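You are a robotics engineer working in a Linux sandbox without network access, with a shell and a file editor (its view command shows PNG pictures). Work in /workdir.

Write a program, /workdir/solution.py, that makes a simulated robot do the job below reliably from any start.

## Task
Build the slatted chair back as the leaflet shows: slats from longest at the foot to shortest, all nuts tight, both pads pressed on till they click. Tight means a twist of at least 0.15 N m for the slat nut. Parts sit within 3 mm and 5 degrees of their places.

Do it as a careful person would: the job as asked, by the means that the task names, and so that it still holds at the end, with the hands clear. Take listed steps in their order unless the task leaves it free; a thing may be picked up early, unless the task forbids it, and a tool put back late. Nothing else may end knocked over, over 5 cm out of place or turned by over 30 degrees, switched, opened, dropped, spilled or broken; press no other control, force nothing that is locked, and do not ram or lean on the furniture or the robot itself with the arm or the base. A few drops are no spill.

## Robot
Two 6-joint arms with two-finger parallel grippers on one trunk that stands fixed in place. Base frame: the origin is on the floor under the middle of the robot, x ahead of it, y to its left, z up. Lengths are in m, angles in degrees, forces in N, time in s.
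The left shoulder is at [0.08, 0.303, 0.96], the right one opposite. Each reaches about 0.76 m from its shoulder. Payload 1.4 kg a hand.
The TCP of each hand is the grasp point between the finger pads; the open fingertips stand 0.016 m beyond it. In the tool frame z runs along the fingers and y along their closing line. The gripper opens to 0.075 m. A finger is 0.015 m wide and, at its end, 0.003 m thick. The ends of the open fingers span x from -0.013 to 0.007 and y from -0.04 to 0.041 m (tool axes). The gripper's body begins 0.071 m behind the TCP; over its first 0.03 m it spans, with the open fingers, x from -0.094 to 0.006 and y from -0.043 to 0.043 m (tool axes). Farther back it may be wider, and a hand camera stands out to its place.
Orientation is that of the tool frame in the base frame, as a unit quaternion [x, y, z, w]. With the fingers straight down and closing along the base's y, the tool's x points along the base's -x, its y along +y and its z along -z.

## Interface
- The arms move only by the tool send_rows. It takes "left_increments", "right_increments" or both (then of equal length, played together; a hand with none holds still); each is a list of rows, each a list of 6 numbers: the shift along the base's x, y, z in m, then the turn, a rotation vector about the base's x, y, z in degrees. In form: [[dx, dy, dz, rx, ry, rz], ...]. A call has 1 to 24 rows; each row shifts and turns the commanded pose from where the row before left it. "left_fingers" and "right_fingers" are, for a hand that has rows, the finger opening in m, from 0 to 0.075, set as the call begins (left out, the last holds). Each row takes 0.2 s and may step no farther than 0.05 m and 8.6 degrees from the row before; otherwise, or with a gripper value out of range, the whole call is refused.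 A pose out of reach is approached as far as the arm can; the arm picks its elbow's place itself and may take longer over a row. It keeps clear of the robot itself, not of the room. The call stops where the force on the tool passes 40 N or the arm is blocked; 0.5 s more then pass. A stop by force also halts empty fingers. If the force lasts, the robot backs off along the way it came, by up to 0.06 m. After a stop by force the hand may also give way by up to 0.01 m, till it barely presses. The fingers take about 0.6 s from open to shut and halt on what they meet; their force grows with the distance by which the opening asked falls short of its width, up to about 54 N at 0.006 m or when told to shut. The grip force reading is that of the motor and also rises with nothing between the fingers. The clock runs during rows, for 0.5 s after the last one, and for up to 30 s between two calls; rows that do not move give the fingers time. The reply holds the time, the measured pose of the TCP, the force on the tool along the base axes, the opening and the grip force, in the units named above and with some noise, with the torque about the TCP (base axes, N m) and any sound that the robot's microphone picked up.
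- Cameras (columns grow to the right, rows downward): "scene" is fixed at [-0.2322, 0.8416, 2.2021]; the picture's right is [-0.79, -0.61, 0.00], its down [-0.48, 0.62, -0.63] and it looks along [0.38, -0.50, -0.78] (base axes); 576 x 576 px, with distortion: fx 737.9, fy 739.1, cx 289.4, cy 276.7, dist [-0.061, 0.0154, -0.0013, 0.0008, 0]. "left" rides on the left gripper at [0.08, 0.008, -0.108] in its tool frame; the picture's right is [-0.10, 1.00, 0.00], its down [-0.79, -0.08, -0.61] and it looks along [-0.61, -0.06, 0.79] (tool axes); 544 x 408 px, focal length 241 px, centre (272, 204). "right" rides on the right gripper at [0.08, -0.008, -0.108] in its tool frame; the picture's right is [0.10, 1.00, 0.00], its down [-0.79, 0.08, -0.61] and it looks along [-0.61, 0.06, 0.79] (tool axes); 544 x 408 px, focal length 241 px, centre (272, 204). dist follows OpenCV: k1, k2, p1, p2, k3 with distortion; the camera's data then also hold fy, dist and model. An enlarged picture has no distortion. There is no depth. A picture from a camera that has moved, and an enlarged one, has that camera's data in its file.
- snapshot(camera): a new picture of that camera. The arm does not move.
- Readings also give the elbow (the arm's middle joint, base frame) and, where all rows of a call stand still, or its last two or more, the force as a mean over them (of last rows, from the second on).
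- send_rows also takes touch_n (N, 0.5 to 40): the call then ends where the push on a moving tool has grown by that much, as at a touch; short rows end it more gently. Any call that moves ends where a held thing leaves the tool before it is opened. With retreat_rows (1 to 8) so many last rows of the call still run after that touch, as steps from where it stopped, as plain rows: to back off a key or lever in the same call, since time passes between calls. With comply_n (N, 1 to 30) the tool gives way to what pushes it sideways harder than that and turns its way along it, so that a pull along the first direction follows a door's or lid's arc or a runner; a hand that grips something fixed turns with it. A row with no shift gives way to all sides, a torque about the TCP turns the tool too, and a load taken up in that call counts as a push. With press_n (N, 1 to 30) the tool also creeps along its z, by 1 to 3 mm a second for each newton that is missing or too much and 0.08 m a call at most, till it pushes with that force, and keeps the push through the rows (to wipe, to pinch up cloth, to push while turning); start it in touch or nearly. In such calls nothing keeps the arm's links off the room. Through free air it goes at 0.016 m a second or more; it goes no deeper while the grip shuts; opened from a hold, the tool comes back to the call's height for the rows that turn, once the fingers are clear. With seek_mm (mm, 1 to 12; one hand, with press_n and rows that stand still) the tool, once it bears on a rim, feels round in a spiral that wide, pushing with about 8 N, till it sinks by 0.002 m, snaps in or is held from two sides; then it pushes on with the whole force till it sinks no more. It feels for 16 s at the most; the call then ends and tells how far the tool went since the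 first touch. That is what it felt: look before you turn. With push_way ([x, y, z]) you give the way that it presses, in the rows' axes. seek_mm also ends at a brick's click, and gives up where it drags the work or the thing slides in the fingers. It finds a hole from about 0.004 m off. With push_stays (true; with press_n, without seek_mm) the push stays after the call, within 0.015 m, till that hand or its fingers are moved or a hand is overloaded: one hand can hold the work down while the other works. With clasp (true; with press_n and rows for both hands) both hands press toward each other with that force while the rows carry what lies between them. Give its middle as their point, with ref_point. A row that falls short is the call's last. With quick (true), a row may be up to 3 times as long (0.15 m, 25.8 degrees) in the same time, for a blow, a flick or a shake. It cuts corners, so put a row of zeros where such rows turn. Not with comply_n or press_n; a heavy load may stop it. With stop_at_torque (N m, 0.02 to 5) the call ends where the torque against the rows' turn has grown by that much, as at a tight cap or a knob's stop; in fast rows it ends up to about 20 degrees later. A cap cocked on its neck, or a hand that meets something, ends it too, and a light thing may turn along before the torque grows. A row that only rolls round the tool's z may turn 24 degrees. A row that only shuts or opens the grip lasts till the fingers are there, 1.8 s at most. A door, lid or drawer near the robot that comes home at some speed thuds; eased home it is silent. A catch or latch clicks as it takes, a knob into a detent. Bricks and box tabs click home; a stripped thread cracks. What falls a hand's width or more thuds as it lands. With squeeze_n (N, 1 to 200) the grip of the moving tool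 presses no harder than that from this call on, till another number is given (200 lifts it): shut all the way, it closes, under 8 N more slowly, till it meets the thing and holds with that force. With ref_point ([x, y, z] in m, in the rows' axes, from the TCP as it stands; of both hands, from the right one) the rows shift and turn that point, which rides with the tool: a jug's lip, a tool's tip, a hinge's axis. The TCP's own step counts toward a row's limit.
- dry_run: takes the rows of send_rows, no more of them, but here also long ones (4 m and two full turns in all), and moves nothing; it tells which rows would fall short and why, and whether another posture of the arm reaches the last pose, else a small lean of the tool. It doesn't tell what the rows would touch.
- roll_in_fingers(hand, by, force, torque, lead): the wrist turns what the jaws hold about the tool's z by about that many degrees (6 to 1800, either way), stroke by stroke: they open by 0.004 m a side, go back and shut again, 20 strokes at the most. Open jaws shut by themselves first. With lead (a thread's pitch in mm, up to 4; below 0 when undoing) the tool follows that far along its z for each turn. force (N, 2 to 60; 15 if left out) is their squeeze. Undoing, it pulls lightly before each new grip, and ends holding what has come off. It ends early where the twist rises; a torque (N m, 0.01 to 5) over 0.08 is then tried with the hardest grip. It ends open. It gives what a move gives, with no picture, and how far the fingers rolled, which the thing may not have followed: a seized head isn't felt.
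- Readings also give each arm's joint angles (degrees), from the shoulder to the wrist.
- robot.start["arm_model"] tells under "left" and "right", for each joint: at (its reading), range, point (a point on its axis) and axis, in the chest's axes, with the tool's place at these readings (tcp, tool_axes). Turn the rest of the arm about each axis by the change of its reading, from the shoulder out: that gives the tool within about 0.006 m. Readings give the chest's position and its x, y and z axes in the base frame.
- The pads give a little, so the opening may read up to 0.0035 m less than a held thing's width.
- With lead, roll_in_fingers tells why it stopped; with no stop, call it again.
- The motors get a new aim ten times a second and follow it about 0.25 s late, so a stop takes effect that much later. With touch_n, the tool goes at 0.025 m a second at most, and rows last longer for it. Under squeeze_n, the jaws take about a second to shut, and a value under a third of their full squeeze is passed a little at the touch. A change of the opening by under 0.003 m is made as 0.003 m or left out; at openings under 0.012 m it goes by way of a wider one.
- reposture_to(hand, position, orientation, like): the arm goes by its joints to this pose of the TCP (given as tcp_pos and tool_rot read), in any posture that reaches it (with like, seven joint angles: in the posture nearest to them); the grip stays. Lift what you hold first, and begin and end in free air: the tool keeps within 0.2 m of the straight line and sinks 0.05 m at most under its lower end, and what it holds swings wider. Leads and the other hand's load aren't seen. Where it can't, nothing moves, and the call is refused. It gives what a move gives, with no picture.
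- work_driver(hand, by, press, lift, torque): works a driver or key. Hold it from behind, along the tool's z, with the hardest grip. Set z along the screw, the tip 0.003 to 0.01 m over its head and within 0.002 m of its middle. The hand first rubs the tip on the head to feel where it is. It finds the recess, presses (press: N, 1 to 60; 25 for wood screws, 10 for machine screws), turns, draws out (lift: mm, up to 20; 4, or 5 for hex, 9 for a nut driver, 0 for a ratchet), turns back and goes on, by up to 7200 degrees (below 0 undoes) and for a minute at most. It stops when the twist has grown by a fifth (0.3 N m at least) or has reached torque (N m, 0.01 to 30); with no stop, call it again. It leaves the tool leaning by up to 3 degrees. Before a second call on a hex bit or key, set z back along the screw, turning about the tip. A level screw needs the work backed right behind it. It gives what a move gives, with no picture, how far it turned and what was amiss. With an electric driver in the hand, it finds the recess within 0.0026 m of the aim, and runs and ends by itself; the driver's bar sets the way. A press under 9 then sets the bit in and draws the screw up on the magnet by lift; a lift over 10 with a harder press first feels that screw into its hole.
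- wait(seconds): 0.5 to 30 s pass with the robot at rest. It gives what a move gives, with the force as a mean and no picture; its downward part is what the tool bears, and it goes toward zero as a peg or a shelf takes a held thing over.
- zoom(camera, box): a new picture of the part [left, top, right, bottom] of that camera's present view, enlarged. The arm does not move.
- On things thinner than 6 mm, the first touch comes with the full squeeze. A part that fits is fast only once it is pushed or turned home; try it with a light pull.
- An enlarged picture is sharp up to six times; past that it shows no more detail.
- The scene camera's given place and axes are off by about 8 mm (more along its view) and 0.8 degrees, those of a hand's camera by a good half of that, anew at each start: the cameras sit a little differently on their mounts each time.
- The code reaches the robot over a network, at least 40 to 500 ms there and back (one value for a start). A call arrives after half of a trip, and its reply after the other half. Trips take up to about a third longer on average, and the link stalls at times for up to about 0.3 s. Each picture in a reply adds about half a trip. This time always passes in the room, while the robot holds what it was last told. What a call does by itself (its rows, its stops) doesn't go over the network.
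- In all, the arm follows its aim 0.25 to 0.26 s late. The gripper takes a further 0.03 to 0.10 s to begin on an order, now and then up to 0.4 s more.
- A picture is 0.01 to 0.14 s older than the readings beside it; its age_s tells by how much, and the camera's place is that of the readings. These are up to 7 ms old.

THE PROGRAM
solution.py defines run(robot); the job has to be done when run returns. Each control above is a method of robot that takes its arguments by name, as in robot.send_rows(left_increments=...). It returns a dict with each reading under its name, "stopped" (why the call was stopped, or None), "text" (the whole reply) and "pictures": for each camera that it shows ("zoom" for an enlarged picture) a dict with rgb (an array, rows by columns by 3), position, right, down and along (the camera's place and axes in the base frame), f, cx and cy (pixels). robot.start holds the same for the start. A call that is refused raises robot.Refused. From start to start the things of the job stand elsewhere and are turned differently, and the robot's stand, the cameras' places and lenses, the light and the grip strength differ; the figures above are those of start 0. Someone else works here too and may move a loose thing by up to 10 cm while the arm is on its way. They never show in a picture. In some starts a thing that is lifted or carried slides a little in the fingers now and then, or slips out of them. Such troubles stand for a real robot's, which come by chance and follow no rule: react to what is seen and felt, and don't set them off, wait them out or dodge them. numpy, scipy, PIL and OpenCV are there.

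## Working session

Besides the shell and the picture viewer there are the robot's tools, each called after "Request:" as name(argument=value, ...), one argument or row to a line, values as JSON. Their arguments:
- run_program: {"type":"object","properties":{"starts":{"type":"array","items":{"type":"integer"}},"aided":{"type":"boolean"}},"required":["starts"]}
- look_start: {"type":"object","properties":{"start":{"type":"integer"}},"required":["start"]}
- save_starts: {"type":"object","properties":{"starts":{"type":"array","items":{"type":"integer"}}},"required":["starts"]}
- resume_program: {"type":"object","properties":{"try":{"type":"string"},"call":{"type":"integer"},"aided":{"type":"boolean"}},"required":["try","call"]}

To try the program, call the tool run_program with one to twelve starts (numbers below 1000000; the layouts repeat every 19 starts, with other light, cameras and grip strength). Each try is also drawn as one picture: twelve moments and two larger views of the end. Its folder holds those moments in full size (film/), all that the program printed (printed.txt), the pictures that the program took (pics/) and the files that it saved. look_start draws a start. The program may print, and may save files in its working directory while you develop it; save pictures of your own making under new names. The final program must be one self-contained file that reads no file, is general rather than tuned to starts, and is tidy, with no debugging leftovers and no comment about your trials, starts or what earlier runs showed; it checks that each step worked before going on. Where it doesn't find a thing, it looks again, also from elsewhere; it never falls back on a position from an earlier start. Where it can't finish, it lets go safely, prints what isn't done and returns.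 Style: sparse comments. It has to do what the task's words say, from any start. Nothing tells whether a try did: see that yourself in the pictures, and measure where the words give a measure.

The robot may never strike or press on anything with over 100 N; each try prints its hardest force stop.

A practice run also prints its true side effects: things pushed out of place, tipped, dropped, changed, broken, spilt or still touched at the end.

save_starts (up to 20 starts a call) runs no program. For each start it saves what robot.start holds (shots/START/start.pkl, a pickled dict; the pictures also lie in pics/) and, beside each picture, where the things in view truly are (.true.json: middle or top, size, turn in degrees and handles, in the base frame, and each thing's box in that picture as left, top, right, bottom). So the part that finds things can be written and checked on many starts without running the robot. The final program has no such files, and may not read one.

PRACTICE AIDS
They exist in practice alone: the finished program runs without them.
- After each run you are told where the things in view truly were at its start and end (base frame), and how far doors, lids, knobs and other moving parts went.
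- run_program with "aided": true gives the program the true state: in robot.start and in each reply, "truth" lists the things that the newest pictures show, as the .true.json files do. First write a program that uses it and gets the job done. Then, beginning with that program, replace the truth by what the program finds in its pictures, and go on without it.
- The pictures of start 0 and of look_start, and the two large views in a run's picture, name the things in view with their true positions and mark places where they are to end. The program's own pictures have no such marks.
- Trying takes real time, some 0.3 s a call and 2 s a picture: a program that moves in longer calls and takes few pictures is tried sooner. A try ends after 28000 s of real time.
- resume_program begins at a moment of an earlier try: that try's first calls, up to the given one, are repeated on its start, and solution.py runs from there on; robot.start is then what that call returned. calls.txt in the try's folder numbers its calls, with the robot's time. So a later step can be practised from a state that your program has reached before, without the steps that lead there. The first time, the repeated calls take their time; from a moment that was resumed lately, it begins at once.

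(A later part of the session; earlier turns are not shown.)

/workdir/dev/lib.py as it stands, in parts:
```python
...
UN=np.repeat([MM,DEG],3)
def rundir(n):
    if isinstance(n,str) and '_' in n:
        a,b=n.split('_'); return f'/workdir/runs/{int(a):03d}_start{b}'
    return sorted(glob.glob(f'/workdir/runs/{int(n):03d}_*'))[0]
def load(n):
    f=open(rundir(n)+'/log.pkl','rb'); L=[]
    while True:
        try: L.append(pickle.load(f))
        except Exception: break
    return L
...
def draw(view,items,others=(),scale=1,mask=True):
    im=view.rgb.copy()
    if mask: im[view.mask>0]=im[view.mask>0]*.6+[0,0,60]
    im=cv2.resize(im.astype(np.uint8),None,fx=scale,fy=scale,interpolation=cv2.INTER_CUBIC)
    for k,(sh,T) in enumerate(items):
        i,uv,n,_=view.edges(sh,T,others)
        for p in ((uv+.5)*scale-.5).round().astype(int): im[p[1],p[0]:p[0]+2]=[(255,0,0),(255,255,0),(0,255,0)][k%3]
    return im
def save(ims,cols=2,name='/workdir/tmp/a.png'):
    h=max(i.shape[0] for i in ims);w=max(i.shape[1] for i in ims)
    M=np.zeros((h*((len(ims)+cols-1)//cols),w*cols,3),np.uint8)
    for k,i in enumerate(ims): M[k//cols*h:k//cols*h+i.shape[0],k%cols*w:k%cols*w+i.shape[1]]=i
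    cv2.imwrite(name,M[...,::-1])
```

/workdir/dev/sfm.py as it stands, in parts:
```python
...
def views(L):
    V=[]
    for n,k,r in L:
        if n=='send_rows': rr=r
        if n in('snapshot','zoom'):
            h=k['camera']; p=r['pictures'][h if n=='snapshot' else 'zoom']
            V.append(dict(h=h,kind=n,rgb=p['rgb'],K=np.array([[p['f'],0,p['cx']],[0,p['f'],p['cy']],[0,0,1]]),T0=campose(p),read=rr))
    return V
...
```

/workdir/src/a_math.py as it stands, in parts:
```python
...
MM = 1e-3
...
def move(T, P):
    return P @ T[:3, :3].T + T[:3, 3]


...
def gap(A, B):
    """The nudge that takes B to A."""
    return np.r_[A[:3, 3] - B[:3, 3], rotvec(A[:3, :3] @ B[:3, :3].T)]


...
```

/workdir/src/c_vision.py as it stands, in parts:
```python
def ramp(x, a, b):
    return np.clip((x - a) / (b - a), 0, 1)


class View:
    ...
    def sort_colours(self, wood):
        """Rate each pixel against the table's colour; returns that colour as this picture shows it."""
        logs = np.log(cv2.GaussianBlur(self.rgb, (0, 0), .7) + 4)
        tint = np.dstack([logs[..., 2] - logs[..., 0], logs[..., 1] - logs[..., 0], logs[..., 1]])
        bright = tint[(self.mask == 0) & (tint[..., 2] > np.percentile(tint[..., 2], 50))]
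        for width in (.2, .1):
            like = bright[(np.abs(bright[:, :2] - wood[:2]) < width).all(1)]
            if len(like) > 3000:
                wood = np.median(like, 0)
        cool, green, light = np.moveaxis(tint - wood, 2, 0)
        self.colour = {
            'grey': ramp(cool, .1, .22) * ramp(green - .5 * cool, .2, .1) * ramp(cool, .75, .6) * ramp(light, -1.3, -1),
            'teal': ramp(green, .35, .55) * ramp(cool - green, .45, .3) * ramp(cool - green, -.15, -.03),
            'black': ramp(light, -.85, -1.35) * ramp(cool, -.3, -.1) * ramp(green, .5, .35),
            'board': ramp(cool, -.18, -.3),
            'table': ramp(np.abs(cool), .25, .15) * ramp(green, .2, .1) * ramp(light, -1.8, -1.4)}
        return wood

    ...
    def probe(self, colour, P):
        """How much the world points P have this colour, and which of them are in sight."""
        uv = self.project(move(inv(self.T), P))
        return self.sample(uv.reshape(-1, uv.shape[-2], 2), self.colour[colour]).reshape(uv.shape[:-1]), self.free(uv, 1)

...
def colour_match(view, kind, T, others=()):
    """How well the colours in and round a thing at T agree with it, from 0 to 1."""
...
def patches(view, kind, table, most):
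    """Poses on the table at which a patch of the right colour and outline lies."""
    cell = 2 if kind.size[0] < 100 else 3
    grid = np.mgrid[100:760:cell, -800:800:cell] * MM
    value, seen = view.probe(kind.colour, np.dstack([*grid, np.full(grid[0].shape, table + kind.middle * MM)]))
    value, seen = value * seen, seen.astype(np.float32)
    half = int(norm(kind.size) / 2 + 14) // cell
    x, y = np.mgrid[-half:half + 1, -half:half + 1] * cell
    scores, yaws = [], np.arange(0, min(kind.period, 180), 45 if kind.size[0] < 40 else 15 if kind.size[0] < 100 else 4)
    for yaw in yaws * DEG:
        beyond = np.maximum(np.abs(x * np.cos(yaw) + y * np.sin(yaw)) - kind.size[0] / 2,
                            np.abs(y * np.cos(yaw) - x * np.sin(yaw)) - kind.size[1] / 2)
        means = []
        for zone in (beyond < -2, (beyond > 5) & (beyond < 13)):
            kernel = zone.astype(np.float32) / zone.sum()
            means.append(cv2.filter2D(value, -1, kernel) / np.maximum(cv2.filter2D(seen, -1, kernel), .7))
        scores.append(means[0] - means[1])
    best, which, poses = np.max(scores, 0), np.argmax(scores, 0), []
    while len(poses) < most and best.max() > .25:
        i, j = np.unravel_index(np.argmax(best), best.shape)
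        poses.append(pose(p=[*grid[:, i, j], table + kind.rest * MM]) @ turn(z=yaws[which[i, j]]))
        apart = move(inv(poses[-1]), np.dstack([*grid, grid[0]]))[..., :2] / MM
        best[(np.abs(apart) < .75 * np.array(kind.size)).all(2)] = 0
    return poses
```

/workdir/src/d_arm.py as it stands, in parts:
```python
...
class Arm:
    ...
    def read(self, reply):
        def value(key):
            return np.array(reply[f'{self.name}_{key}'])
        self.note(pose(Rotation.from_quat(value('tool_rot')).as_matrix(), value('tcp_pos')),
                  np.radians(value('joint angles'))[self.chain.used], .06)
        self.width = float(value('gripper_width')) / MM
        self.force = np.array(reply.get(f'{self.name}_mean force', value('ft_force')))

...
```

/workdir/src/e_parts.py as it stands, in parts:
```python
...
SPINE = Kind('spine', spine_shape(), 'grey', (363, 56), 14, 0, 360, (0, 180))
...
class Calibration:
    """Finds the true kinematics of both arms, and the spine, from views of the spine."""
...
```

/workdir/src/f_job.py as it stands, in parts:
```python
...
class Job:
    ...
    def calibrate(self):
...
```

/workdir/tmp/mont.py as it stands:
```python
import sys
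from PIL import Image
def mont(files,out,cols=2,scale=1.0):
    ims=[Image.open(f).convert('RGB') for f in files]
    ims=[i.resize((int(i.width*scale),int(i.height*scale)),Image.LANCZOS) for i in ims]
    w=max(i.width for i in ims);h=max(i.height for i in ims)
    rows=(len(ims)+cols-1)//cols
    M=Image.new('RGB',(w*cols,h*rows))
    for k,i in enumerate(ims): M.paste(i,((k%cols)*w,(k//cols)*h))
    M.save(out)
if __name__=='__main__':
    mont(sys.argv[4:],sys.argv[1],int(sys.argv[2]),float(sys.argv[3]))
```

```bash
cd /workdir && cat src/e_parts.py src/f_job.py dev/rec.py dev/lib.py dev/e6.py tmp/t1.py
```

```text
@dataclass(eq=False)
class Kind:
    """size, middle (height of its outline above the table), rest (usual height of its bottom) and tips in mm."""
    name: str
    shape: Shape
    colour: str
    size: tuple
    middle: float
    rest: float
    period: int
    yaws: tuple = ()
    tilts: tuple = (0,)
    tips: tuple = (2.5,)
    squeeze: float = 200

    def width(self, yaw):
        return self.size[0] if yaw % 180 == 90 else self.size[1]


SPINE = Kind('spine', spine_shape(), 'grey', (363, 56), 14, 0, 360, (0, 180))
BUFFER = Kind('buffer', buffer_shape(), 'black', (36, 32), 11, 3, 180, (0, 90, 180, 270), (0, 10, 20), (2.5,), 20)
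NUT = Kind('nut', nut_shape(), 'grey', (25, 25), 24, 13, 45, tuple(range(0, 360, 45)), (0,), (4,), 30)
PAD = Kind('pad', pad_shape(), 'black', (74, 52), 27, 9, 180, (0, 180), (0, 10, 20), (3,), 30)
SLATS = [Kind(f'{name} slat', slat_shape(length, keys), 'teal', (length, 40), 32, 21, 180, (0, 180),
              (0, 8, 15, 20, 25), (-4, .7))
         for name, length, keys in (('extra long', 320, (-KEY_AT, KEY_AT)), ('long', 284, ()), ('medium', 248, ()),
                                    ('short', 212, ()))]


@dataclass(eq=False)
class Step:
    """One part and its seat on the spine; travel and clear are how far above the seat it meets and clears its post."""
    name: str
    kind: Kind
    seat: np.ndarray
    travel: float
    clear: float


def leaflet():
    slat, nut = BAR_TOP + BUFFER_HEIGHT, BAR_TOP + BUFFER_HEIGHT + SLAT_HEIGHT
    steps = [Step(f'buffer {k + 1}', BUFFER, shift(x, 0, BAR_TOP), POST_TOP - BAR_TOP, STUD_TOP - BAR_TOP)
             for k, x in enumerate(POSTS)]
    steps += [Step(kind.name, kind, shift(x, 0, slat) @ turn(z=90), POST_TOP - slat, STUD_TOP - slat)
              for kind, x in zip(SLATS, POSTS)]
    steps += [Step(f'nut {k + 1}', NUT, shift(x, 0, nut), STUD_TOP - nut, STUD_TOP - nut) for k, x in enumerate(POSTS)]
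    return steps + [Step(f'pad {k + 1}', PAD, steps[4].seat @ shift(x, 0, KEY_FOOT), KEY_TOP - KEY_FOOT, KEY_TOP - KEY_FOOT)
                    for k, x in enumerate((KEY_AT, -KEY_AT))]


def recognise(views, kind, T, reach, others=(), yaws=(0,), height=8, tilt=3):
    """The best fit of a thing within about reach mm of T, or None if the pictures do not show it there."""
    prior = spread(np.eye(3), np.array([reach / 2 + height, reach / 2 + height, height]), np.array([tilt, tilt, 10]))
    view = views[-1] if kind.size[0] < 100 else views[0]
    fits = [fit(views, kind.shape, guess, prior, others, (5, 3, 1.5, 1))
            for guess in slide(view, kind.shape, [T @ turn(z=yaw) for yaw in yaws], reach, others)[:3]]
    fits = [f for f in fits if f.count > 30 and f.score > .5 and colour_match(views[0], kind, f.T, others) > .6]
    return max(fits, key=lambda f: f.score, default=None)


def find_spine(view, table):
    """The spine anywhere in a wide picture, however wrong the camera's pose still is."""
    fits = []
    for patch in patches(view, SPINE, table, 2):
        ray = patch[:3, 3] - view.T[:3, 3]
        guesses = [pose(p=ray * far) @ patch @ turn(z=yaw + end)
                   for far in (-.12, -.06, 0, .06, .12) for yaw in (-3, 0, 3) for end in (0, 180)]
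        fits += [fit([view], SPINE.shape, guess, spread(np.eye(3), 20, 5), (), (10, 6, 4, 2, 1))
                 for guess in slide(view, SPINE.shape, guesses, 35)[:4]]
    fits = [f for f in fits if f.count > 100 and f.score > .5 and colour_match(view, SPINE, f.T) > .6]
    return max(fits, key=lambda f: f.score, default=None)


class Calibration:
    """Finds the true kinematics of both arms, and the spine, from views of the spine."""

    def __init__(self, arms, spine):
        self.arms, self.spine, self.sights = arms, level(spine), []
        self.covariance = np.diag(np.r_[Arm.SPREAD, Arm.SPREAD, [.03] * 3, .1] ** 2)

    def add(self, arm, view, found):
        noise = np.linalg.inv(found.information + np.eye(6)) + spread(np.eye(3), .5, .12)
        weight = np.linalg.cholesky(np.linalg.inv(noise)).T
        self.sights.append((arm, view.q, view.play, inv(view.T) @ found.T, weight))

    def jacobian(self, arm, q, play, seen):
        """How the spine's place as seen, less its true place, changes with each unknown."""
        here, J, first = arm.camera(q, play) @ seen, np.zeros((6, 52)), 24 * self.arms.index(arm)
        for k, d in enumerate(np.eye(24) * 1e-5):
            J[:, first + k] = gap(arm.camera(q, play, arm.errors + d) @ seen, here) / 1e-5
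        J[[0, 1, 2, 5], range(48, 52)] = -1
        return gap(here, self.spine), J

    def solve(self, rounds):
        """Returns how far each view is off, in standard deviations."""
        prior = np.r_[Arm.SPREAD, Arm.SPREAD, [1] * 4] ** -2.
        for _ in range(rounds):
            H = np.diag(prior)
            b = prior * np.r_[np.ravel([Arm.USUAL - arm.errors for arm in self.arms]), np.zeros(4)]
            terms = [(weight @ e, weight @ J) for *sight, weight in self.sights for e, J in [self.jacobian(*sight)]]
            trust = np.ones(len(terms))
            for _ in range(5):
                self.covariance = np.linalg.inv(H + sum(t * J.T @ J for t, (_, J) in zip(trust, terms)))
                step = self.covariance @ (b - sum(t * J.T @ e for t, (e, J) in zip(trust, terms)))
                off = np.array([norm(e + J @ step) for e, J in terms])
                trust = 1 / (1 + (off / 4) ** 4)
            for k, arm in enumerate(self.arms):
                arm.errors = arm.errors + step[24 * k:24 * k + 24]
            self.spine = nudge(self.spine, np.r_[step[48:51], 0, 0, step[51]])
        return off

    def doubt(self, arm, q):
        """Covariance of where the spine will be seen from the joint angles q."""
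        _, J = self.jacobian(arm, q, arm.play, inv(arm.camera(q, arm.play)) @ self.spine)
        return J @ self.covariance @ J.T


def fit_fingers(arm, views):
    """Find the fingers in pictures that were all taken at the present opening."""
    eye = arm.mount @ nudge(np.eye(4), np.r_[0, 0, 0, arm.errors[Arm.MOUNT][3:]])
    for view in views:
        view.T = eye
        view.cover(eye, arm.width, None)
    shape, prior = fingers_shape(arm.width), spread(np.eye(3), 6, .3)
    guesses = slide(views[0], shape, [shift(*d * np.array([.6, 0, -.8])) for d in (-10, -5, 0, 5, 10)], 14)[:2]
    found = max((fit(views, shape, guess, prior, (), (4, 2, 1)) for guess in guesses), key=lambda f: f.score)
    if found.score < .5:
        raise Trouble(f'the {arm.name} camera does not show its fingers')
    arm.eye, arm.eye_doubt = inv(found.T) @ eye, 1


CLEAR = 68


class Job:
    def __init__(self, robot):
        self.link = Link(robot)
        self.arms = self.left, self.right = self.link.arms
        self.spine, self.table = None, .74
        self.steps, self.fitted, self.done = leaflet(), {}, []

    def things(self, spine=True, but=None):
        """The spine and what is on it, as shapes with their poses."""
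        parts = [(step.kind.shape, self.spine @ T) for step, T in self.fitted.items() if step is not but]
        return [(SPINE.shape, self.spine)] * spine + parts

    def raised(self, arm, T):
        """The tool pose T at a height where the hand and its load pass over everything."""
        lowest = (T @ shift(z=16))[2, 3] - 3 * MM
        if arm.held:
            lowest = min(lowest, (T @ arm.grip)[2, 3])
        clear = CLEAR + 16 * any(step.kind is PAD for step in self.fitted)
        return pose(p=UP * max(0, self.table + clear * MM - lowest)) @ T

    def rise(self, arm, **options):
        T = self.raised(arm, arm.tool())
        if T[2, 3] - arm.tool()[2, 3] < 8 * MM:
            return
        inward = unit(np.r_[arm.chain.point[0, :2] - T[:2, 3], 0])
        reachable = (U for d in range(0, 80, 6) if arm.joints(U := pose(p=inward * d * MM) @ T) is not None)
        arm.go(next(reachable, T), still=0, **options)

    def travel(self, arm, T, **options):
        other = self.arms[arm is self.left]
        if norm((other.tool() - T)[:2, 3]) < .36 or other.tool()[1, 3] * other.side < .22:
            self.park(other)
        self.rise(arm)
        if not arm.go(self.raised(arm, T), **options):
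            raise Trouble(f'the {arm.name} arm was stopped on its way')

    def park(self, arm):
        self.rise(arm)
        arm.go(pose(p=[.24, .56 * arm.side, max(.88, min(arm.tool()[2, 3], .93))]) @ down(45 * arm.side), still=0)

    def calibrate(self):
        for arm in self.arms:
            self.park(arm)
        calibration = None
        for arm in self.arms:
            found = self.search_spine(arm)
            calibration = calibration or Calibration(self.arms, found.T)
            calibration.add(arm, self.view, found)
            calibration.solve(3)
            self.spine, self.table = calibration.spine, calibration.spine[2, 3]
            views, candidates = [], self.viewpoints(arm)
            for _ in range(14):
                doubts = [calibration.doubt(arm, q) for q in candidates]
                k = int(np.argmax([np.linalg.slogdet(P + spread(np.eye(3), .5, .12))[1] for P in doubts]))
                arm.go(arm.tool(candidates.pop(k)), fingers=40, still=5)
                view, P = arm.snapshot(), doubts[k] + spread(np.eye(3), 1, .3)
                views.append(view)
                guess = slide(view, SPINE.shape, [calibration.spine], min(35, 3 * np.trace(P[:3, :3]) ** .5 / MM))
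                found = fit([view], SPINE.shape, (guess or [calibration.spine])[0], 4 * P, (), (8, 5, 3, 2, 1))
                if found.score < .6:
                    found = find_spine(view, self.table)
                if found:
                    calibration.add(arm, view, found)
                    off = calibration.solve(2)
                if sum(sight[0] is arm for sight in calibration.sights) > 10:
                    break
            fit_fingers(arm, [arm.zoom(view, (arm.tool() @ shift(z=4))[:3, 3], 30)] + views)
            self.park(arm)
        self.spine, self.table = calibration.spine, calibration.spine[2, 3]
        if len(off) < 16 or np.mean(off > 5) > .2:
            raise Trouble('the views of the spine do not agree')

    def search_spine(self, arm):
        for x, y, yaw in ((.30, .06, 0), (.24, .02, 0), (.36, .10, -15), (.30, .2, -30), (.26, -.06, 0)):
            arm.go(pose(p=[x, y * arm.side, .92]) @ down(yaw * arm.side, 5), fingers=40, still=5)
            self.view = arm.snapshot()
            if found := find_spine(self.view, self.table):
                return found
        raise Trouble('the spine is not to be seen')

    def viewpoints(self, arm):
        """Joint angles of many different poses from which the camera sees most of the spine."""
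        random, found = np.random.default_rng(1), []
        landmarks = move(self.spine, np.c_[np.r_[POSTS, -160], np.zeros(5), np.full(5, 20)] * MM)
        for _ in range(4000):
            offset = random.uniform([-.2, -.12, .115], [.02, .3, .19]) * [1, arm.side, 1]
            T = pose(p=self.spine[:3, 3] + offset) @ down(*random.uniform([-110, -12, -10], [110, 28, 10]))
            P = move(inv(T @ arm.eye), landmarks)
            in_sight = (np.abs(P[:, 0]) < P[:, 2]) & (P[:, 1] > -.72 * P[:, 2]) & (P[:, 1] < 0)
            if in_sight.sum() > 3 and T[0, 3] > .22 and (q := arm.joints(T, margin=4)) is not None:
                found.append(q)
            if len(found) == 50:
                break
        return found
import pickle as _pickle
class Rec:
    """development recorder: logs every call"""
    def __init__(s, robot):
        s._r=robot; s.start=robot.start; s.Refused=robot.Refused; s.n=0; s.last=robot.start
        s._f=open('log.pkl','wb'); s._dump('start',{},robot.start)
    def _dump(s,name,k,r):
        r={**r,'pictures':{c:{a:b for a,b in p.items() if a!='rgb'} for c,p in (r.get('pictures') or {}).items()}}
        _pickle.dump((name,k,r),s._f); s._f.flush()
    def __getattr__(s,name):
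        fn=getattr(s._r,name)
        def call(**k):
            r=fn(**k); s.n+=1; s.last=r; s._dump(name,k,r)
            return r
        return call
"""offline helpers on the current src"""
import sys,glob,pickle,os,time
sys.path.insert(0,'/workdir/dev')
for _f in sorted(glob.glob('/workdir/src/*.py')): exec(compile(open(_f).read(),_f,'exec'))
np.set_printoptions(precision=2,suppress=True,linewidth=190)
UN=np.repeat([MM,DEG],3)
def rundir(n):
    if isinstance(n,str) and '_' in n:
        a,b=n.split('_'); return f'/workdir/runs/{int(a):03d}_start{b}'
    return sorted(glob.glob(f'/workdir/runs/{int(n):03d}_*'))[0]
def load(n):
    f=open(rundir(n)+'/log.pkl','rb'); L=[]
    while True:
        try: L.append(pickle.load(f))
        except Exception: break
    return L
def withrgb(n,i,r):
    out={}
    for c,p in (r.get('pictures') or {}).items():
        out[c]=p if 'rgb' in p else {**p,'rgb':cv2.imread(f'{rundir(n)}/pics/{i:03d}_{c}.png')[...,::-1]}
    return {**r,'pictures':out}
def draw(view,items,others=(),scale=1,mask=True):
    im=view.rgb.copy()
    if mask: im[view.mask>0]=im[view.mask>0]*.6+[0,0,60]
    im=cv2.resize(im.astype(np.uint8),None,fx=scale,fy=scale,interpolation=cv2.INTER_CUBIC)
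    for k,(sh,T) in enumerate(items):
        i,uv,n,_=view.edges(sh,T,others)
        for p in ((uv+.5)*scale-.5).round().astype(int): im[p[1],p[0]:p[0]+2]=[(255,0,0),(255,255,0),(0,255,0)][k%3]
    return im
def save(ims,cols=2,name='/workdir/tmp/a.png'):
    h=max(i.shape[0] for i in ims);w=max(i.shape[1] for i in ims)
    M=np.zeros((h*((len(ims)+cols-1)//cols),w*cols,3),np.uint8)
    for k,i in enumerate(ims): M[k//cols*h:k//cols*h+i.shape[0],k%cols*w:k%cols*w+i.shape[1]]=i
    cv2.imwrite(name,M[...,::-1])
def run(robot):
    robot=Rec(robot); job=Job(robot)
    job.calibrate()
    for a in job.arms: print(a.name,(a.errors/np.r_[[MM]*3,[DEG]*9,[MM]*3,[DEG]*9]).round(2).tolist(),(gap(a.eye,a.mount)/np.repeat([MM,DEG],3)).round(2),(a.lag/DEG).round(2))
    print(job.spine[:3,3].round(4),heading(job.spine))
exec(open('dev/lib.py').read())
ims=[]
for k in range(19):
    class Rb: start=pickle.load(open(f'shots/{k}/start.pkl','rb'))
    link=Link(Rb); a=link.arms[0]
    if a.tool()[1,3]>.2: continue
    v=View(Rb.start['pictures']['left'],a); w=v.sort_colours(a.wood); t=time.time(); f=find_spine(v,.74)
    print(k,w,round(time.time()-t,1),f and (round(f.score,2),f.count,f.T[:3,3]/MM,heading(f.T).round(1),slope(f.T).round(1),colour_match(v,SPINE,f.T)))
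    ims.append(draw(v,[(SPINE.shape,f.T)] if f else []))
    c=v.colour; ims.append((np.dstack([c['grey']+.5*c['board'],c['teal']+.3*c['table'],c['black']])*255).clip(0,255).astype(np.uint8))
save(ims[:16],4)
```

View /workdir/start0/pics/000_scene.png

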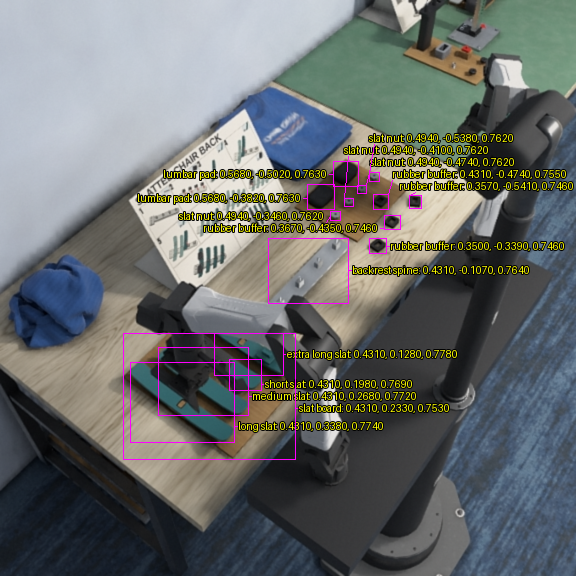

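```bash
cd /workdir && ls; ls runs shots/0 shots/0/pics; python3 -c "
import json
d=json.load(open('shots/0/pics/000_scene.true.json'))
print(type(d)); 
for t in (d if isinstance(d,list) else d.get('things',d))[:30]: print(t)
"; cat dev/fake.py
```

```text
dev
pics
runs
shots
solution.py
src
start0
tmp
runs:
002_start0
003_start0
004_start0
004_start12
005_start12
006_start12
007_start12
008_start12
009_start12

shots/0:
pics
start.pkl

shots/0/pics:
000_left.json
000_left.png
000_left.true.json
000_right.json
000_right.png
000_right.true.json
000_scene.json
000_scene.png
000_scene.true.json
<class 'dict'>
{'name': 'backrest spine', 'centre': [0.431, -0.107, 0.764], 'size': [0.363, 0.1, 0.049], 'yaw': -90.0, 'tilt': 0, 'foot_top_z': [0.74, 0.789], 'box': [268, 238, 348, 303]}
{'name': 'rubber buffer', 'centre': [0.367, -0.435, 0.746], 'size': [0.036, 0.032, 0.012], 'yaw': -90.0, 'tilt': 0, 'foot_top_z': [0.74, 0.752], 'box': [384, 215, 400, 229]}
{'name': 'extra long slat', 'centre': [0.431, 0.128, 0.778], 'size': [0.04, 0.32, 0.033], 'yaw': -90.0, 'tilt': 0, 'foot_top_z': [0.761, 0.794], 'box': [214, 333, 283, 375]}
{'name': 'rubber buffer', 'centre': [0.357, -0.541, 0.746], 'size': [0.036, 0.032, 0.012], 'yaw': -58.0, 'tilt': 0, 'foot_top_z': [0.74, 0.752], 'box': [409, 195, 421, 208]}
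{'name': 'long slat', 'centre': [0.431, 0.338, 0.774], 'size': [0.04, 0.284, 0.027], 'yaw': -90.0, 'tilt': 0, 'foot_top_z': [0.761, 0.788], 'box': [130, 362, 234, 442]}
{'name': 'rubber buffer', 'centre': [0.431, -0.474, 0.755], 'size': [0.036, 0.032, 0.012], 'yaw': -90.0, 'tilt': 0, 'foot_top_z': [0.749, 0.761], 'box': [373, 194, 388, 209]}
{'name': 'medium slat', 'centre': [0.431, 0.268, 0.772], 'size': [0.04, 0.248, 0.021], 'yaw': -90.0, 'tilt': 0, 'foot_top_z': [0.761, 0.782], 'box': [158, 347, 248, 415]}
{'name': 'rubber buffer', 'centre': [0.35, -0.339, 0.746], 'size': [0.036, 0.032, 0.012], 'yaw': 82.0, 'tilt': 0, 'foot_top_z': [0.74, 0.752], 'box': [369, 238, 386, 253]}
{'name': 'short slat', 'centre': [0.431, 0.198, 0.769], 'size': [0.04, 0.212, 0.017], 'yaw': -90.0, 'tilt': 0, 'foot_top_z': [0.761, 0.778], 'box': [229, 359, 261, 390]}
{'name': 'slat nut', 'centre': [0.494, -0.346, 0.762], 'size': [0.026, 0.026, 0.014], 'yaw': -90.0, 'tilt': 0, 'foot_top_z': [0.755, 0.769], 'box': [330, 211, 340, 220]}
{'name': 'slat nut', 'centre': [0.494, -0.41, 0.762], 'size': [0.026, 0.026, 0.014], 'yaw': -90.0, 'tilt': 0, 'foot_top_z': [0.755, 0.769], 'box': [344, 198, 353, 206]}
{'name': 'slat nut', 'centre': [0.494, -0.474, 0.762], 'size': [0.026, 0.026, 0.014], 'yaw': -90.0, 'tilt': 0, 'foot_top_z': [0.755, 0.769], 'box': [357, 185, 366, 193]}
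{'name': 'slat nut', 'centre': [0.494, -0.538, 0.762], 'size': [0.026, 0.026, 0.014], 'yaw': -90.0, 'tilt': 0, 'foot_top_z': [0.755, 0.769], 'box': [369, 172, 379, 181]}
{'name': 'lumbar pad', 'centre': [0.568, -0.382, 0.763], 'size': [0.052, 0.074, 0.029], 'yaw': 0.0, 'tilt': 0, 'foot_top_z': [0.749, 0.778], 'box': [307, 184, 334, 209]}
{'name': 'lumbar pad', 'centre': [0.568, -0.502, 0.763], 'size': [0.052, 0.074, 0.029], 'yaw': 0.0, 'tilt': 0, 'foot_top_z': [0.749, 0.778], 'box': [333, 161, 358, 186]}
{'name': 'slat board', 'centre': [0.431, 0.233, 0.753], 'size': [0.256, 0.33, 0.027], 'yaw': -90.0, 'tilt': 0, 'foot_top_z': [0.74, 0.767], 'box': [123, 333, 295, 459]}
import pickle,numpy as np,runpy,os,sys
os.chdir('/workdir/tmp'); G=runpy.run_path('/workdir/solution.py'); globals().update({k:G[k] for k in 'Chain pose nudge Rotation DEG'.split()})
class R:
    class Refused(Exception): pass
    start=pickle.load(open('/workdir/shots/12/start.pkl','rb'))
    def __init__(s):
        s.ch={h:Chain(s.start,h) for h in('left','right')}; s.q={h:c.at.copy() for h,c in s.ch.items()}; s.t=0
    def __getattr__(s,n):
        def f(**k):
            out={**s.start}
            for h,c in s.ch.items():
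                r=np.array(k.get(h+'_increments',[[0]*6]),float); assert 1<=len(r)<=24
                assert np.linalg.norm(r[:,:3],axis=1).max()<=.05 and np.linalg.norm(r[:,3:],axis=1).max()<=8.6,r
                T=c.forward(s.q[h]); s.t+=.1*len(r)
                if n=='reposture_to' and k['hand']==h: T=pose(Rotation.from_quat(k['orientation']).as_matrix(),k['position'])
                for row in r:
                    T=nudge(T,row*np.repeat([1,DEG],3)); s.q[h]=c.solve(T,s.q[h]); assert s.q[h] is not None,T
                out.update({h+'_tcp_pos':T[:3,3],h+'_tool_rot':Rotation.from_matrix(T[:3,:3]).as_quat(),h+'_joint angles':np.insert(s.q[h]/DEG,2,0),'time':round(s.t,1)})
            return out
        return f
G['run'](R())
```

```bash
cd /workdir && python3 - <<'E'
import re
p='src/c_vision.py'; s=open(p).read()
s=s.replace("* ramp(cool, .75, .6) * ramp(light, -1.3, -1),","* ramp(cool, .75, .6) * ramp(light, -1, -.7),")
s=s.replace("'black': ramp(light, -.85, -1.35)","'black': ramp(light, -.6, -1.1)")
s=s.replace("grid = np.mgrid[100:760:cell, -800:800:cell] * MM","grid = np.mgrid[160:760:cell, -800:800:cell] * MM")
open(p,'w').write(s)
p='src/e_parts.py'; s=open(p).read()
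s=s.replace("for patch in patches(view, SPINE, table, 2):","for patch in patches(view, SPINE, table, 3):")
s=s.replace("""    fits = [f for f in fits if f.count > 100 and f.score > .5 and colour_match(view, SPINE, f.T) > .6]
    return max(fits, key=lambda f: f.score, default=None)
""","""    fits = [f for f in fits if f.count > 150 and f.score > .5 and colour_match(view, SPINE, f.T) > .6
            and np.prod(view.probe('table', move(f.T, SPINE.shape.outside)), 0).mean() > .4]
    return max(fits, key=lambda f: f.score, default=None)
""")
open(p,'w').write(s)
E
python3 tmp/t1.py
```

```text
1 [-0.16 -0.05  5.  ] 2.7 (0.67, 748, array([320.89,   4.39, 743.72]), np.float64(-95.6), np.float64(2.1), np.float32(1.0))
4 [-0.31 -0.12  5.01] 2.6 (0.73, 519, array([358.74,  27.08, 747.35]), np.float64(-87.1), np.float64(1.7), np.float32(1.0))
5 [-0.14 -0.03  5.03] 2.7 None
7 [-0.2  -0.05  4.88] 2.9 (0.69, 759, array([366.15, 104.32, 740.21]), np.float64(-93.9), np.float64(2.6), np.float32(1.0))
8 [-0.24 -0.06  5.18] 2.8 None
9 [-0.11 -0.01  5.15] 2.9 (0.73, 749, array([358.01,  98.72, 746.21]), np.float64(-87.8), np.float64(1.2), np.float32(1.0))
10 [-0.18 -0.06  4.96] 2.4 (0.64, 455, array([419.05, -40.72, 751.45]), np.float64(-89.1), np.float64(1.3), np.float32(1.0))
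12 [-0.18 -0.06  4.9 ] 2.4 (0.73, 478, array([392.12, -80.54, 746.37]), np.float64(-88.4), np.float64(2.1), np.float32(1.0))
13 [-0.27 -0.12  4.9 ] 2.7 None
14 [-0.19 -0.07  5.16] 2.7 (0.73, 525, array([417.89, 110.91, 744.61]), np.float64(-82.0), np.float64(1.5), np.float32(1.0))
16 [-0.24 -0.09  5.25] 2.7 (0.66, 361, array([469.5 ,  78.7 , 745.44]), np.float64(-87.1), np.float64(1.2), np.float32(1.0))
17 [-0.29 -0.1   4.87] 2.5 (0.67, 409, array([419.4 , -53.58, 748.35]), np.float64(-91.6), np.float64(1.8), np.float32(1.0))
18 [-0.11 -0.02  5.15] 2.7 (0.68, 440, array([465.32, -10.83, 747.92]), np.float64(-90.4), np.float64(2.3), np.float32(1.0))
```

```bash
cd /workdir && cat src/*.py dev/rec.py dev/e6.py > solution.py && python3 -c "import ast;ast.parse(open('solution.py').read())"
```

```text
(no output)
```

Request:
run_program(
  starts=[12,6],
  aided=true,
)

```text
start 12: the program ran to its end; ended at 129 s after 53 calls; force stops 0; side effects: none; picture: runs/010_start12/film.png
truly, at the start (base frame, m): backrest spine middle [0.395, -0.072, 0.764], turned -90.0 degrees; rubber buffer middle [0.312, -0.371, 0.746], turned 12.0 degrees; extra long slat middle [0.395, 0.163, 0.778], turned -90.0 degrees; rubber buffer middle [0.346, -0.312, 0.746], turned 100.0 degrees; long slat middle [0.395, 0.373, 0.774], turned -90.0 degrees; rubber buffer middle [0.352, -0.433, 0.752], turned 17.0 degrees; medium slat middle [0.395, 0.303, 0.772], turned -90.0 degrees; rubber buffer middle [0.395, -0.503, 0.755], turned -90.0 degrees; short slat middle [0.395, 0.233, 0.769], turned -90.0 degrees; slat nut middle [0.458, -0.311, 0.762], turned -90.0 degrees; slat nut middle [0.458, -0.375, 0.762], turned -90.0 degrees; slat nut middle [0.458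, -0.439, 0.762], turned -90.0 degrees; slat nut middle [0.458, -0.503, 0.762], turned -90.0 degrees; lumbar pad middle [0.532, -0.347, 0.763], turned 0.0 degrees; lumbar pad middle [0.532, -0.467, 0.763], turned 0.0 degrees; slat board middle [0.395, 0.268, 0.753], turned -90.0 degrees
truly, at the end (base frame, m): backrest spine middle [0.395, -0.072, 0.764], turned -90.0 degrees; rubber buffer middle [0.312, -0.371, 0.746], turned 12.0 degrees; extra long slat middle [0.395, 0.163, 0.778], turned -90.0 degrees; rubber buffer middle [0.346, -0.312, 0.746], turned 100.0 degrees; long slat middle [0.395, 0.373, 0.774], turned -90.0 degrees; rubber buffer middle [0.352, -0.433, 0.752], turned 17.0 degrees; medium slat middle [0.395, 0.303, 0.772], turned -90.0 degrees; rubber buffer middle [0.395, -0.503, 0.755], turned -90.0 degrees; short slat middle [0.395, 0.233, 0.769], turned -90.0 degrees; slat nut middle [0.458, -0.311, 0.762], turned -90.0 degrees; slat nut middle [0.458, -0.375, 0.762], turned -90.0 degrees; slat nut middle [0.458, -0.439, 0.762], turned -90.0 degrees; slat nut middle [0.458, -0.503, 0.762], turned -90.0 degrees; lumbar pad middle [0.532, -0.347, 0.763], turned 0.0 degrees; lumbar pad middle [0.532, -0.467, 0.763], turned 0.0 degrees; buffer board middle [0.47, -0.407, 0.751], turned -90.0 degrees
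left [-0.93, 2.28, -5.2, 0.37, -0.71, 0.11, 0.08, 0.85, -0.93, 2.86, 0.12, -1.6, -1.78, 6.7, -0.26, -0.29, -0.4, -0.11, 0.14, 0.01, -0.01, 0.02, 0.15, 0.11] [-3.67 -2.54  1.88 -0.08 -0.83  0.16] [0.1  1.16 0.79 0.61 0.66 0.61]
right [0.93, -2.28, 5.2, -0.14, -0.63, -0.05, -0.6, 0.46, 1.32, 1.49, -0.76, -2.25, 0.8, -0.95, 1.04, 0.26, -0.14, -0.31, 0.11, 0.01, -0.01, 0.01, 0.13, 0.04] [-0.49  2.14  5.75  0.63  0.05  0.27] [0.42 0.48 0.23 0.1  0.52 0.63]
[ 0.3733 -0.0759  0.7441] -90.31265708928672

start 6: the program crashed; ended at 156 s after 51 calls; force stops 0; side effects: none; picture: runs/010_start6/film.png
truly, at the start (base frame, m): backrest spine middle [0.501, 0.034, 0.764], turned -90.0 degrees; rubber buffer middle [0.412, -0.188, 0.746], turned 66.0 degrees; extra long slat middle [0.501, 0.269, 0.778], turned -90.0 degrees; rubber buffer middle [0.404, -0.373, 0.746], turned 85.0 degrees; long slat middle [0.501, 0.479, 0.774], turned -90.0 degrees; rubber buffer middle [0.442, -0.312, 0.746], turned -38.0 degrees; medium slat middle [0.501, 0.409, 0.772], turned -90.0 degrees; rubber buffer middle [0.501, -0.397, 0.755], turned -90.0 degrees; short slat middle [0.501, 0.339, 0.769], turned -90.0 degrees; slat nut middle [0.564, -0.205, 0.762], turned -90.0 degrees; slat nut middle [0.564, -0.269, 0.762], turned -90.0 degrees; slat nut middle [0.564, -0.333, 0.762], turned -90.0 degrees; slat nut middle [0.564, -0.397, 0.762], turned -90.0 degrees; lumbar pad middle [0.638, -0.241, 0.763], turned 0.0 degrees; lumbar pad middle [0.638, -0.361, 0.763], turned 0.0 degrees; slat board middle [0.501, 0.374, 0.753], turned -90.0 degrees
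truly, at the end (base frame, m): backrest spine middle [0.501, 0.034, 0.764], turned -90.0 degrees; rubber buffer middle [0.412, -0.188, 0.746], turned 66.0 degrees; extra long slat middle [0.501, 0.269, 0.778], turned -90.0 degrees; rubber buffer middle [0.404, -0.373, 0.746], turned 85.0 degrees; long slat middle [0.501, 0.479, 0.774], turned -90.0 degrees; rubber buffer middle [0.442, -0.312, 0.746], turned -38.0 degrees; medium slat middle [0.501, 0.409, 0.772], turned -90.0 degrees; rubber buffer middle [0.501, -0.397, 0.755], turned -90.0 degrees; short slat middle [0.501, 0.339, 0.769], turned -90.0 degrees; slat nut middle [0.564, -0.205, 0.762], turned -90.0 degrees; slat nut middle [0.564, -0.269, 0.762], turned -90.0 degrees; slat nut middle [0.564, -0.333, 0.762], turned -90.0 degrees; slat nut middle [0.564, -0.397, 0.762], turned -90.0 degrees; lumbar pad middle [0.638, -0.241, 0.763], turned 0.0 degrees; lumbar pad middle [0.638, -0.361, 0.763], turned 0.0 degrees; slat board middle [0.501, 0.374, 0.753], turned -90.0 degrees
Traceback (most recent call last):
  File "solution.py", line 923, in run
    job.calibrate()
    ~~~~~~~~~~~~~^^
  File "solution.py", line 857, in calibrate
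    found = self.search_spine(arm)
  File "solution.py", line 890, in search_spine
    raise Trouble('the spine is not to be seen')
<run_path>.Trouble: the spine is not to be seen
```

```bash
cd /workdir && ls runs/010_start6/pics | grep png | tr '\n' ' '; cat runs/010_start6/calls.txt | tail -22 | cut -c1-150; python3 tmp/mont.py tmp/a.png 3 1 $(ls runs/010_start6/pics/*_right.png | tail -6)
```

```text
000_left.png 000_right.png 000_scene.png 005_left.png 008_left.png 011_left.png 014_left.png 018_left.png 021_left.png 024_left.png 027_left.png 031_left.png 034_left.png 037_left.png 040_left.png 043_left.png 046_left.png 049_left.png 052_left.png 055_left.png 056_zoom.png 061_right.png 064_right.png 066_right.png 069_right.png 071_right.png 30 92.1 s snapshot
31 97.2 s send_rows
32 97.4 s snapshot
33 104.5 s send_rows
34 104.7 s snapshot
35 110.8 s send_rows
36 111.1 s snapshot
37 117.3 s send_rows
38 117.5 s snapshot
39 120.3 s zoom
40 126.2 s send_rows
41 127.4 s send_rows
42 132.5 s send_rows
43 132.8 s snapshot
44 137.7 s send_rows
45 138.0 s snapshot
46 143.5 s send_rows
47 143.7 s snapshot
48 149.0 s send_rows
49 149.2 s snapshot
50 155.4 s send_rows
51 155.6 s snapshot
```

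View /workdir/tmp/a.png

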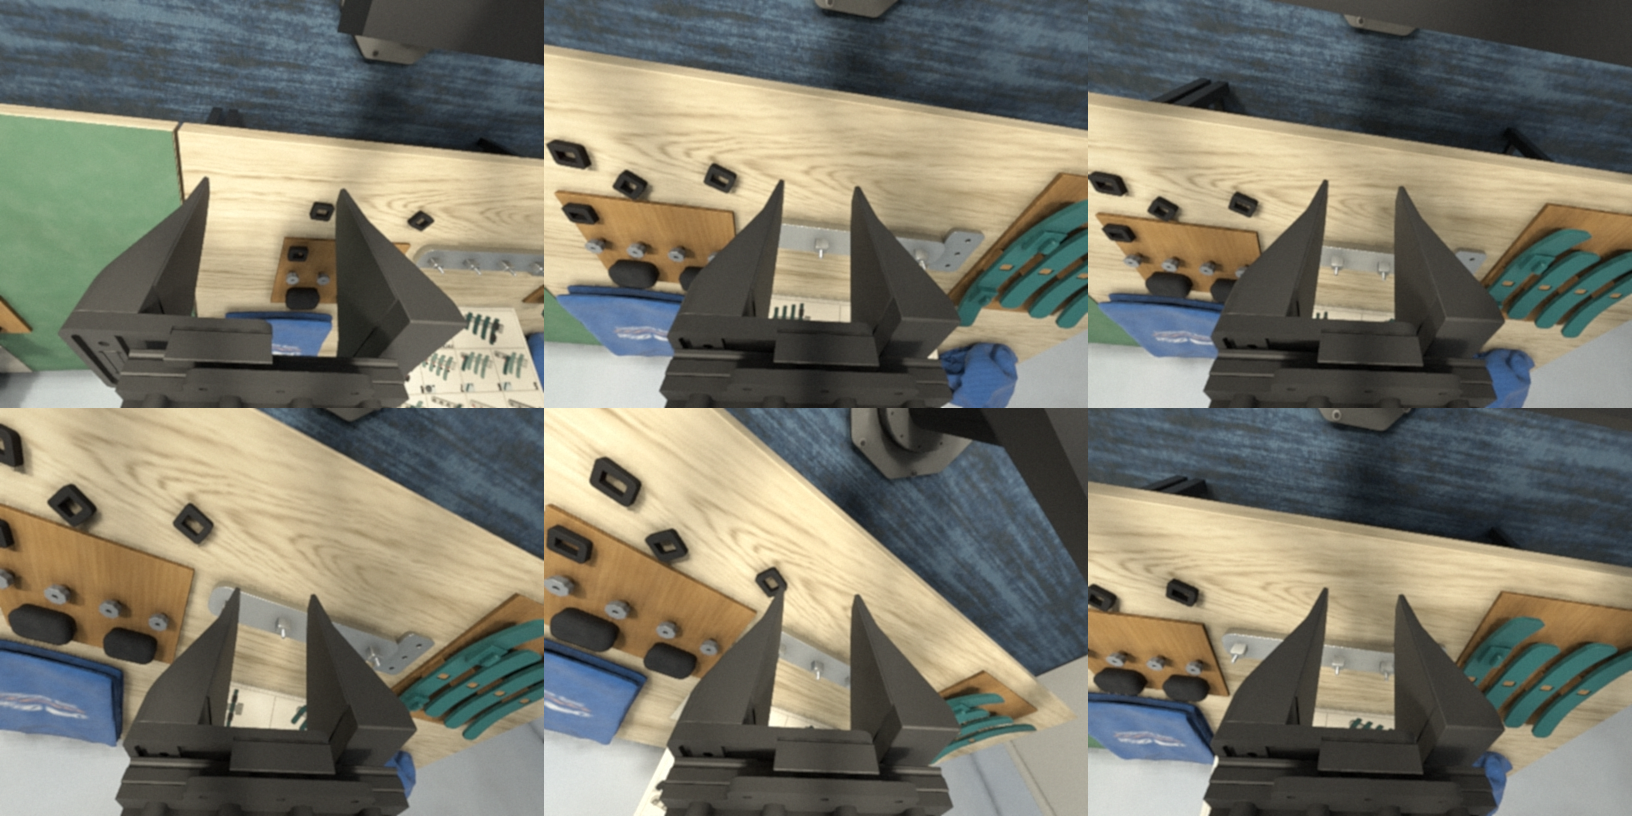

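```bash
cd /workdir && head -12 runs/010_start6/calls.txt; python3 - <<'E'
exec(open('dev/lib.py').read())
L=load('10_6'); print(len(L))
for i,(n,k,r) in enumerate(L[:14]): print(i,n,len(k.get('left_increments',k.get('right_increments',[]))),r.get('time'),list(r['pictures']), r.get('stopped'))
print(L[3][2]['text'])
print(L[3][2].keys())
E
```

```text
1 2.1 s send_rows
2 4.2 s send_rows
3 9.4 s send_rows
4 9.6 s snapshot
5 14.7 s send_rows
6 14.9 s snapshot
7 20.3 s send_rows
8 20.5 s snapshot
9 28.0 s send_rows
10 28.2 s snapshot
11 36.6 s send_rows
12 37.8 s send_rows
52
0 start 0 0.0 ['scene', 'right', 'left'] None
1 send_rows 7 2.1 [] None
2 send_rows 7 4.2 [] None
3 send_rows 22 9.4 [] None
4 snapshot 0 None ['left'] None
5 send_rows 8 14.7 [] None
6 snapshot 0 None ['left'] None
7 send_rows 10 20.3 [] None
8 snapshot 0 None ['left'] None
9 send_rows 19 28.0 [] None
10 snapshot 0 None ['left'] None
11 send_rows 24 36.6 [] None
12 send_rows 2 37.8 [] None
13 snapshot 0 None ['left'] None
time: 9.4
left_tcp_pos: [0.2971, 0.0595, 0.9189]
left_tool_rot: [0.0, 0.999, 0.002, 0.04]
left_ft_force: [-2.4, 3.0, -0.5]
left_mean force: [-1.53, 1.3, -0.53]
left_torque: [-0.02, -0.01, 0.01]
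left_gripper_width: 0.0401
left_gripper_force: 0.1
left_joint angles: [42.0, 19.5, 0.0, 94.9, 62.3, 93.2, 41.9]
left_elbow: [0.14, 0.2279, 1.209]
right_tcp_pos: [0.2394, -0.5599, 0.9271]
right_tool_rot: [0.379, 0.925, 0.001, -0.003]
right_ft_force: [-1.5, 0.9, 0.2]
right_mean force: [-0.83, 1.52, -0.57]
right_torque: [0.01, 0.01, 0.04]
right_gripper_width: 0.0751
right_gripper_force: 0.1
right_joint angles: [-54.0, 20.3, 0.0, 92.7, 67.4, 90.0, -9.4]
right_elbow: [0.1261, -0.3901, 1.2079]
left joints allow a turn about the tool's z of: [170.0, -70.0]
chest position: [0.0001, -0.0001, 0.96]
chest axes: [[1.0, 0.0, 0.0], [0.0, 1.0, 0.0], [0.0, 0.0, 1.0]]
dict_keys(['stopped', 'text', 'time', 'left_tcp_pos', 'left_tool_rot', 'left_ft_force', 'left_mean force', 'left_torque', 'left_gripper_width', 'left_gripper_force', 'left_joint angles', 'left_elbow', 'right_tcp_pos', 'right_tool_rot', 'right_ft_force', 'right_mean force', 'right_torque', 'right_gripper_width', 'right_gripper_force', 'right_joint angles', 'right_elbow', "left joints allow a turn about the tool's z of", 'chest position', 'chest axes', 'truth', 'pictures'])
```

```bash
cd /workdir && cat >> dev/lib.py <<'E'
class End(BaseException): pass
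class Replay:
    """plays a logged run back to the program"""
    class Refused(Exception): pass
    def __init__(s,n,upto=10**9):
        s.L=load(n); s.n=0; s.upto=upto; d=rundir(n)+'/pics/'
        files=sorted((f for f in os.listdir(d) if f.endswith('.png') and not f.startswith('000_')),key=lambda f:int(f.split('_')[0]))
        calls=[i for i,(name,k,r) in enumerate(s.L) if i and r.get('pictures')]
        s.files={i:d+f for i,f in zip(calls,files)}
        s.start=s.last=s.L[0][2]
    def reply(s,i):
        r=s.L[i][2]
        if i in s.files: r={**r,'pictures':{c:{**p,'rgb':cv2.imread(s.files[i])[...,::-1]} for c,p in r['pictures'].items()}}
        return r
    def __getattr__(s,name):
        def call(**k):
            if s.n+1>=min(len(s.L),s.upto+1): raise End('log ends')
            if s.L[s.n+1][0]!=name: raise End(f'call {s.n+1}: logged {s.L[s.n+1][0]}, asked {name}')
            s.n+=1; s.last=s.reply(s.n); return s.last
        return call
E
cat > tmp/t2.py <<'E'
exec(open('dev/lib.py').read())
r=Replay(sys.argv[1]); job=Job(r); ims=[]
_fit=fit; _add=Calibration.add; _solve=Calibration.solve
def add(self,arm,view,found):
    print(r.n,arm.name,'add',round(found.score,2),found.count,gap(found.T,self.spine)/UN); _add(self,arm,view,found); view.found=found
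def solve(self,n):
    o=_solve(self,n); print('   off',o); return o
Calibration.add=add; Calibration.solve=solve
_snap=Arm.snapshot; views=[]
def snap(self):
    v=_snap(self); views.append(v); v.T0=v.T; v.found=None; return v
Arm.snapshot=snap
try: job.calibrate()
except BaseException as e: print(repr(e))
for v in views:
    v.T=v.T0; ims.append(draw(v,[(SPINE.shape,v.found.T)] if v.found else []))
save(ims[:16],4); save(ims[16:] or ims[:1],4,'tmp/b.png')
E
python3 tmp/t2.py 10_6
```

```text
8 left add 0.55 320 [ 0.    0.    0.    2.04  5.2  -0.  ]
   off [0.08]
15 left add 0.55 509 [ 180.15  149.61  -23.53    0.5     0.24 -165.79]
   off [  4.94 753.72]
17 left add 0.54 404 [ 190.67  158.81  -21.54    2.16    2.04 -167.17]
   off [  7.63 757.29 682.75]
22 left add 0.5 474 [-11.23  41.22  32.85   9.48   1.51 179.54]
   off [   7.39  757.21  682.76 1392.5 ]
24 left add 0.63 619 [232.91  24.51  19.85  -7.09  -3.28  -0.69]
   off [   7.68  757.35  682.8  1392.54  423.66]
26 left add 0.57 423 [ 215.34   83.1   -22.98   -0.05   -2.54 -172.68]
   off [  12.99  760.33  684.11 1393.08  425.11  963.56]
28 left add 0.68 393 [ 217.39  162.84  -19.33    1.54   -9.43 -179.47]
   off [  12.95  761.11  685.04 1393.09  425.09  963.95  784.09]
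34 left add 0.63 370 [ 222.23   90.48   -0.07    2.23   -7.94 -178.62]
   off [   8.88  758.36  683.5  1392.67  423.91  962.06  784.76  880.22]
36 left add 0.68 404 [220.78  77.51  -9.44  -2.85  10.42 179.49]
   off [   7.79  757.46  682.88 1392.55  423.68  961.48  784.65  880.72 1021.22]
38 left add 0.68 481 [235.23  27.27  16.26  -6.41  -3.57   0.1 ]
   off [  13.04  760.44  684.22 1393.08  425.12  963.62  782.91  876.18 1016.33  425.42]
Trouble('the spine is not to be seen')
```

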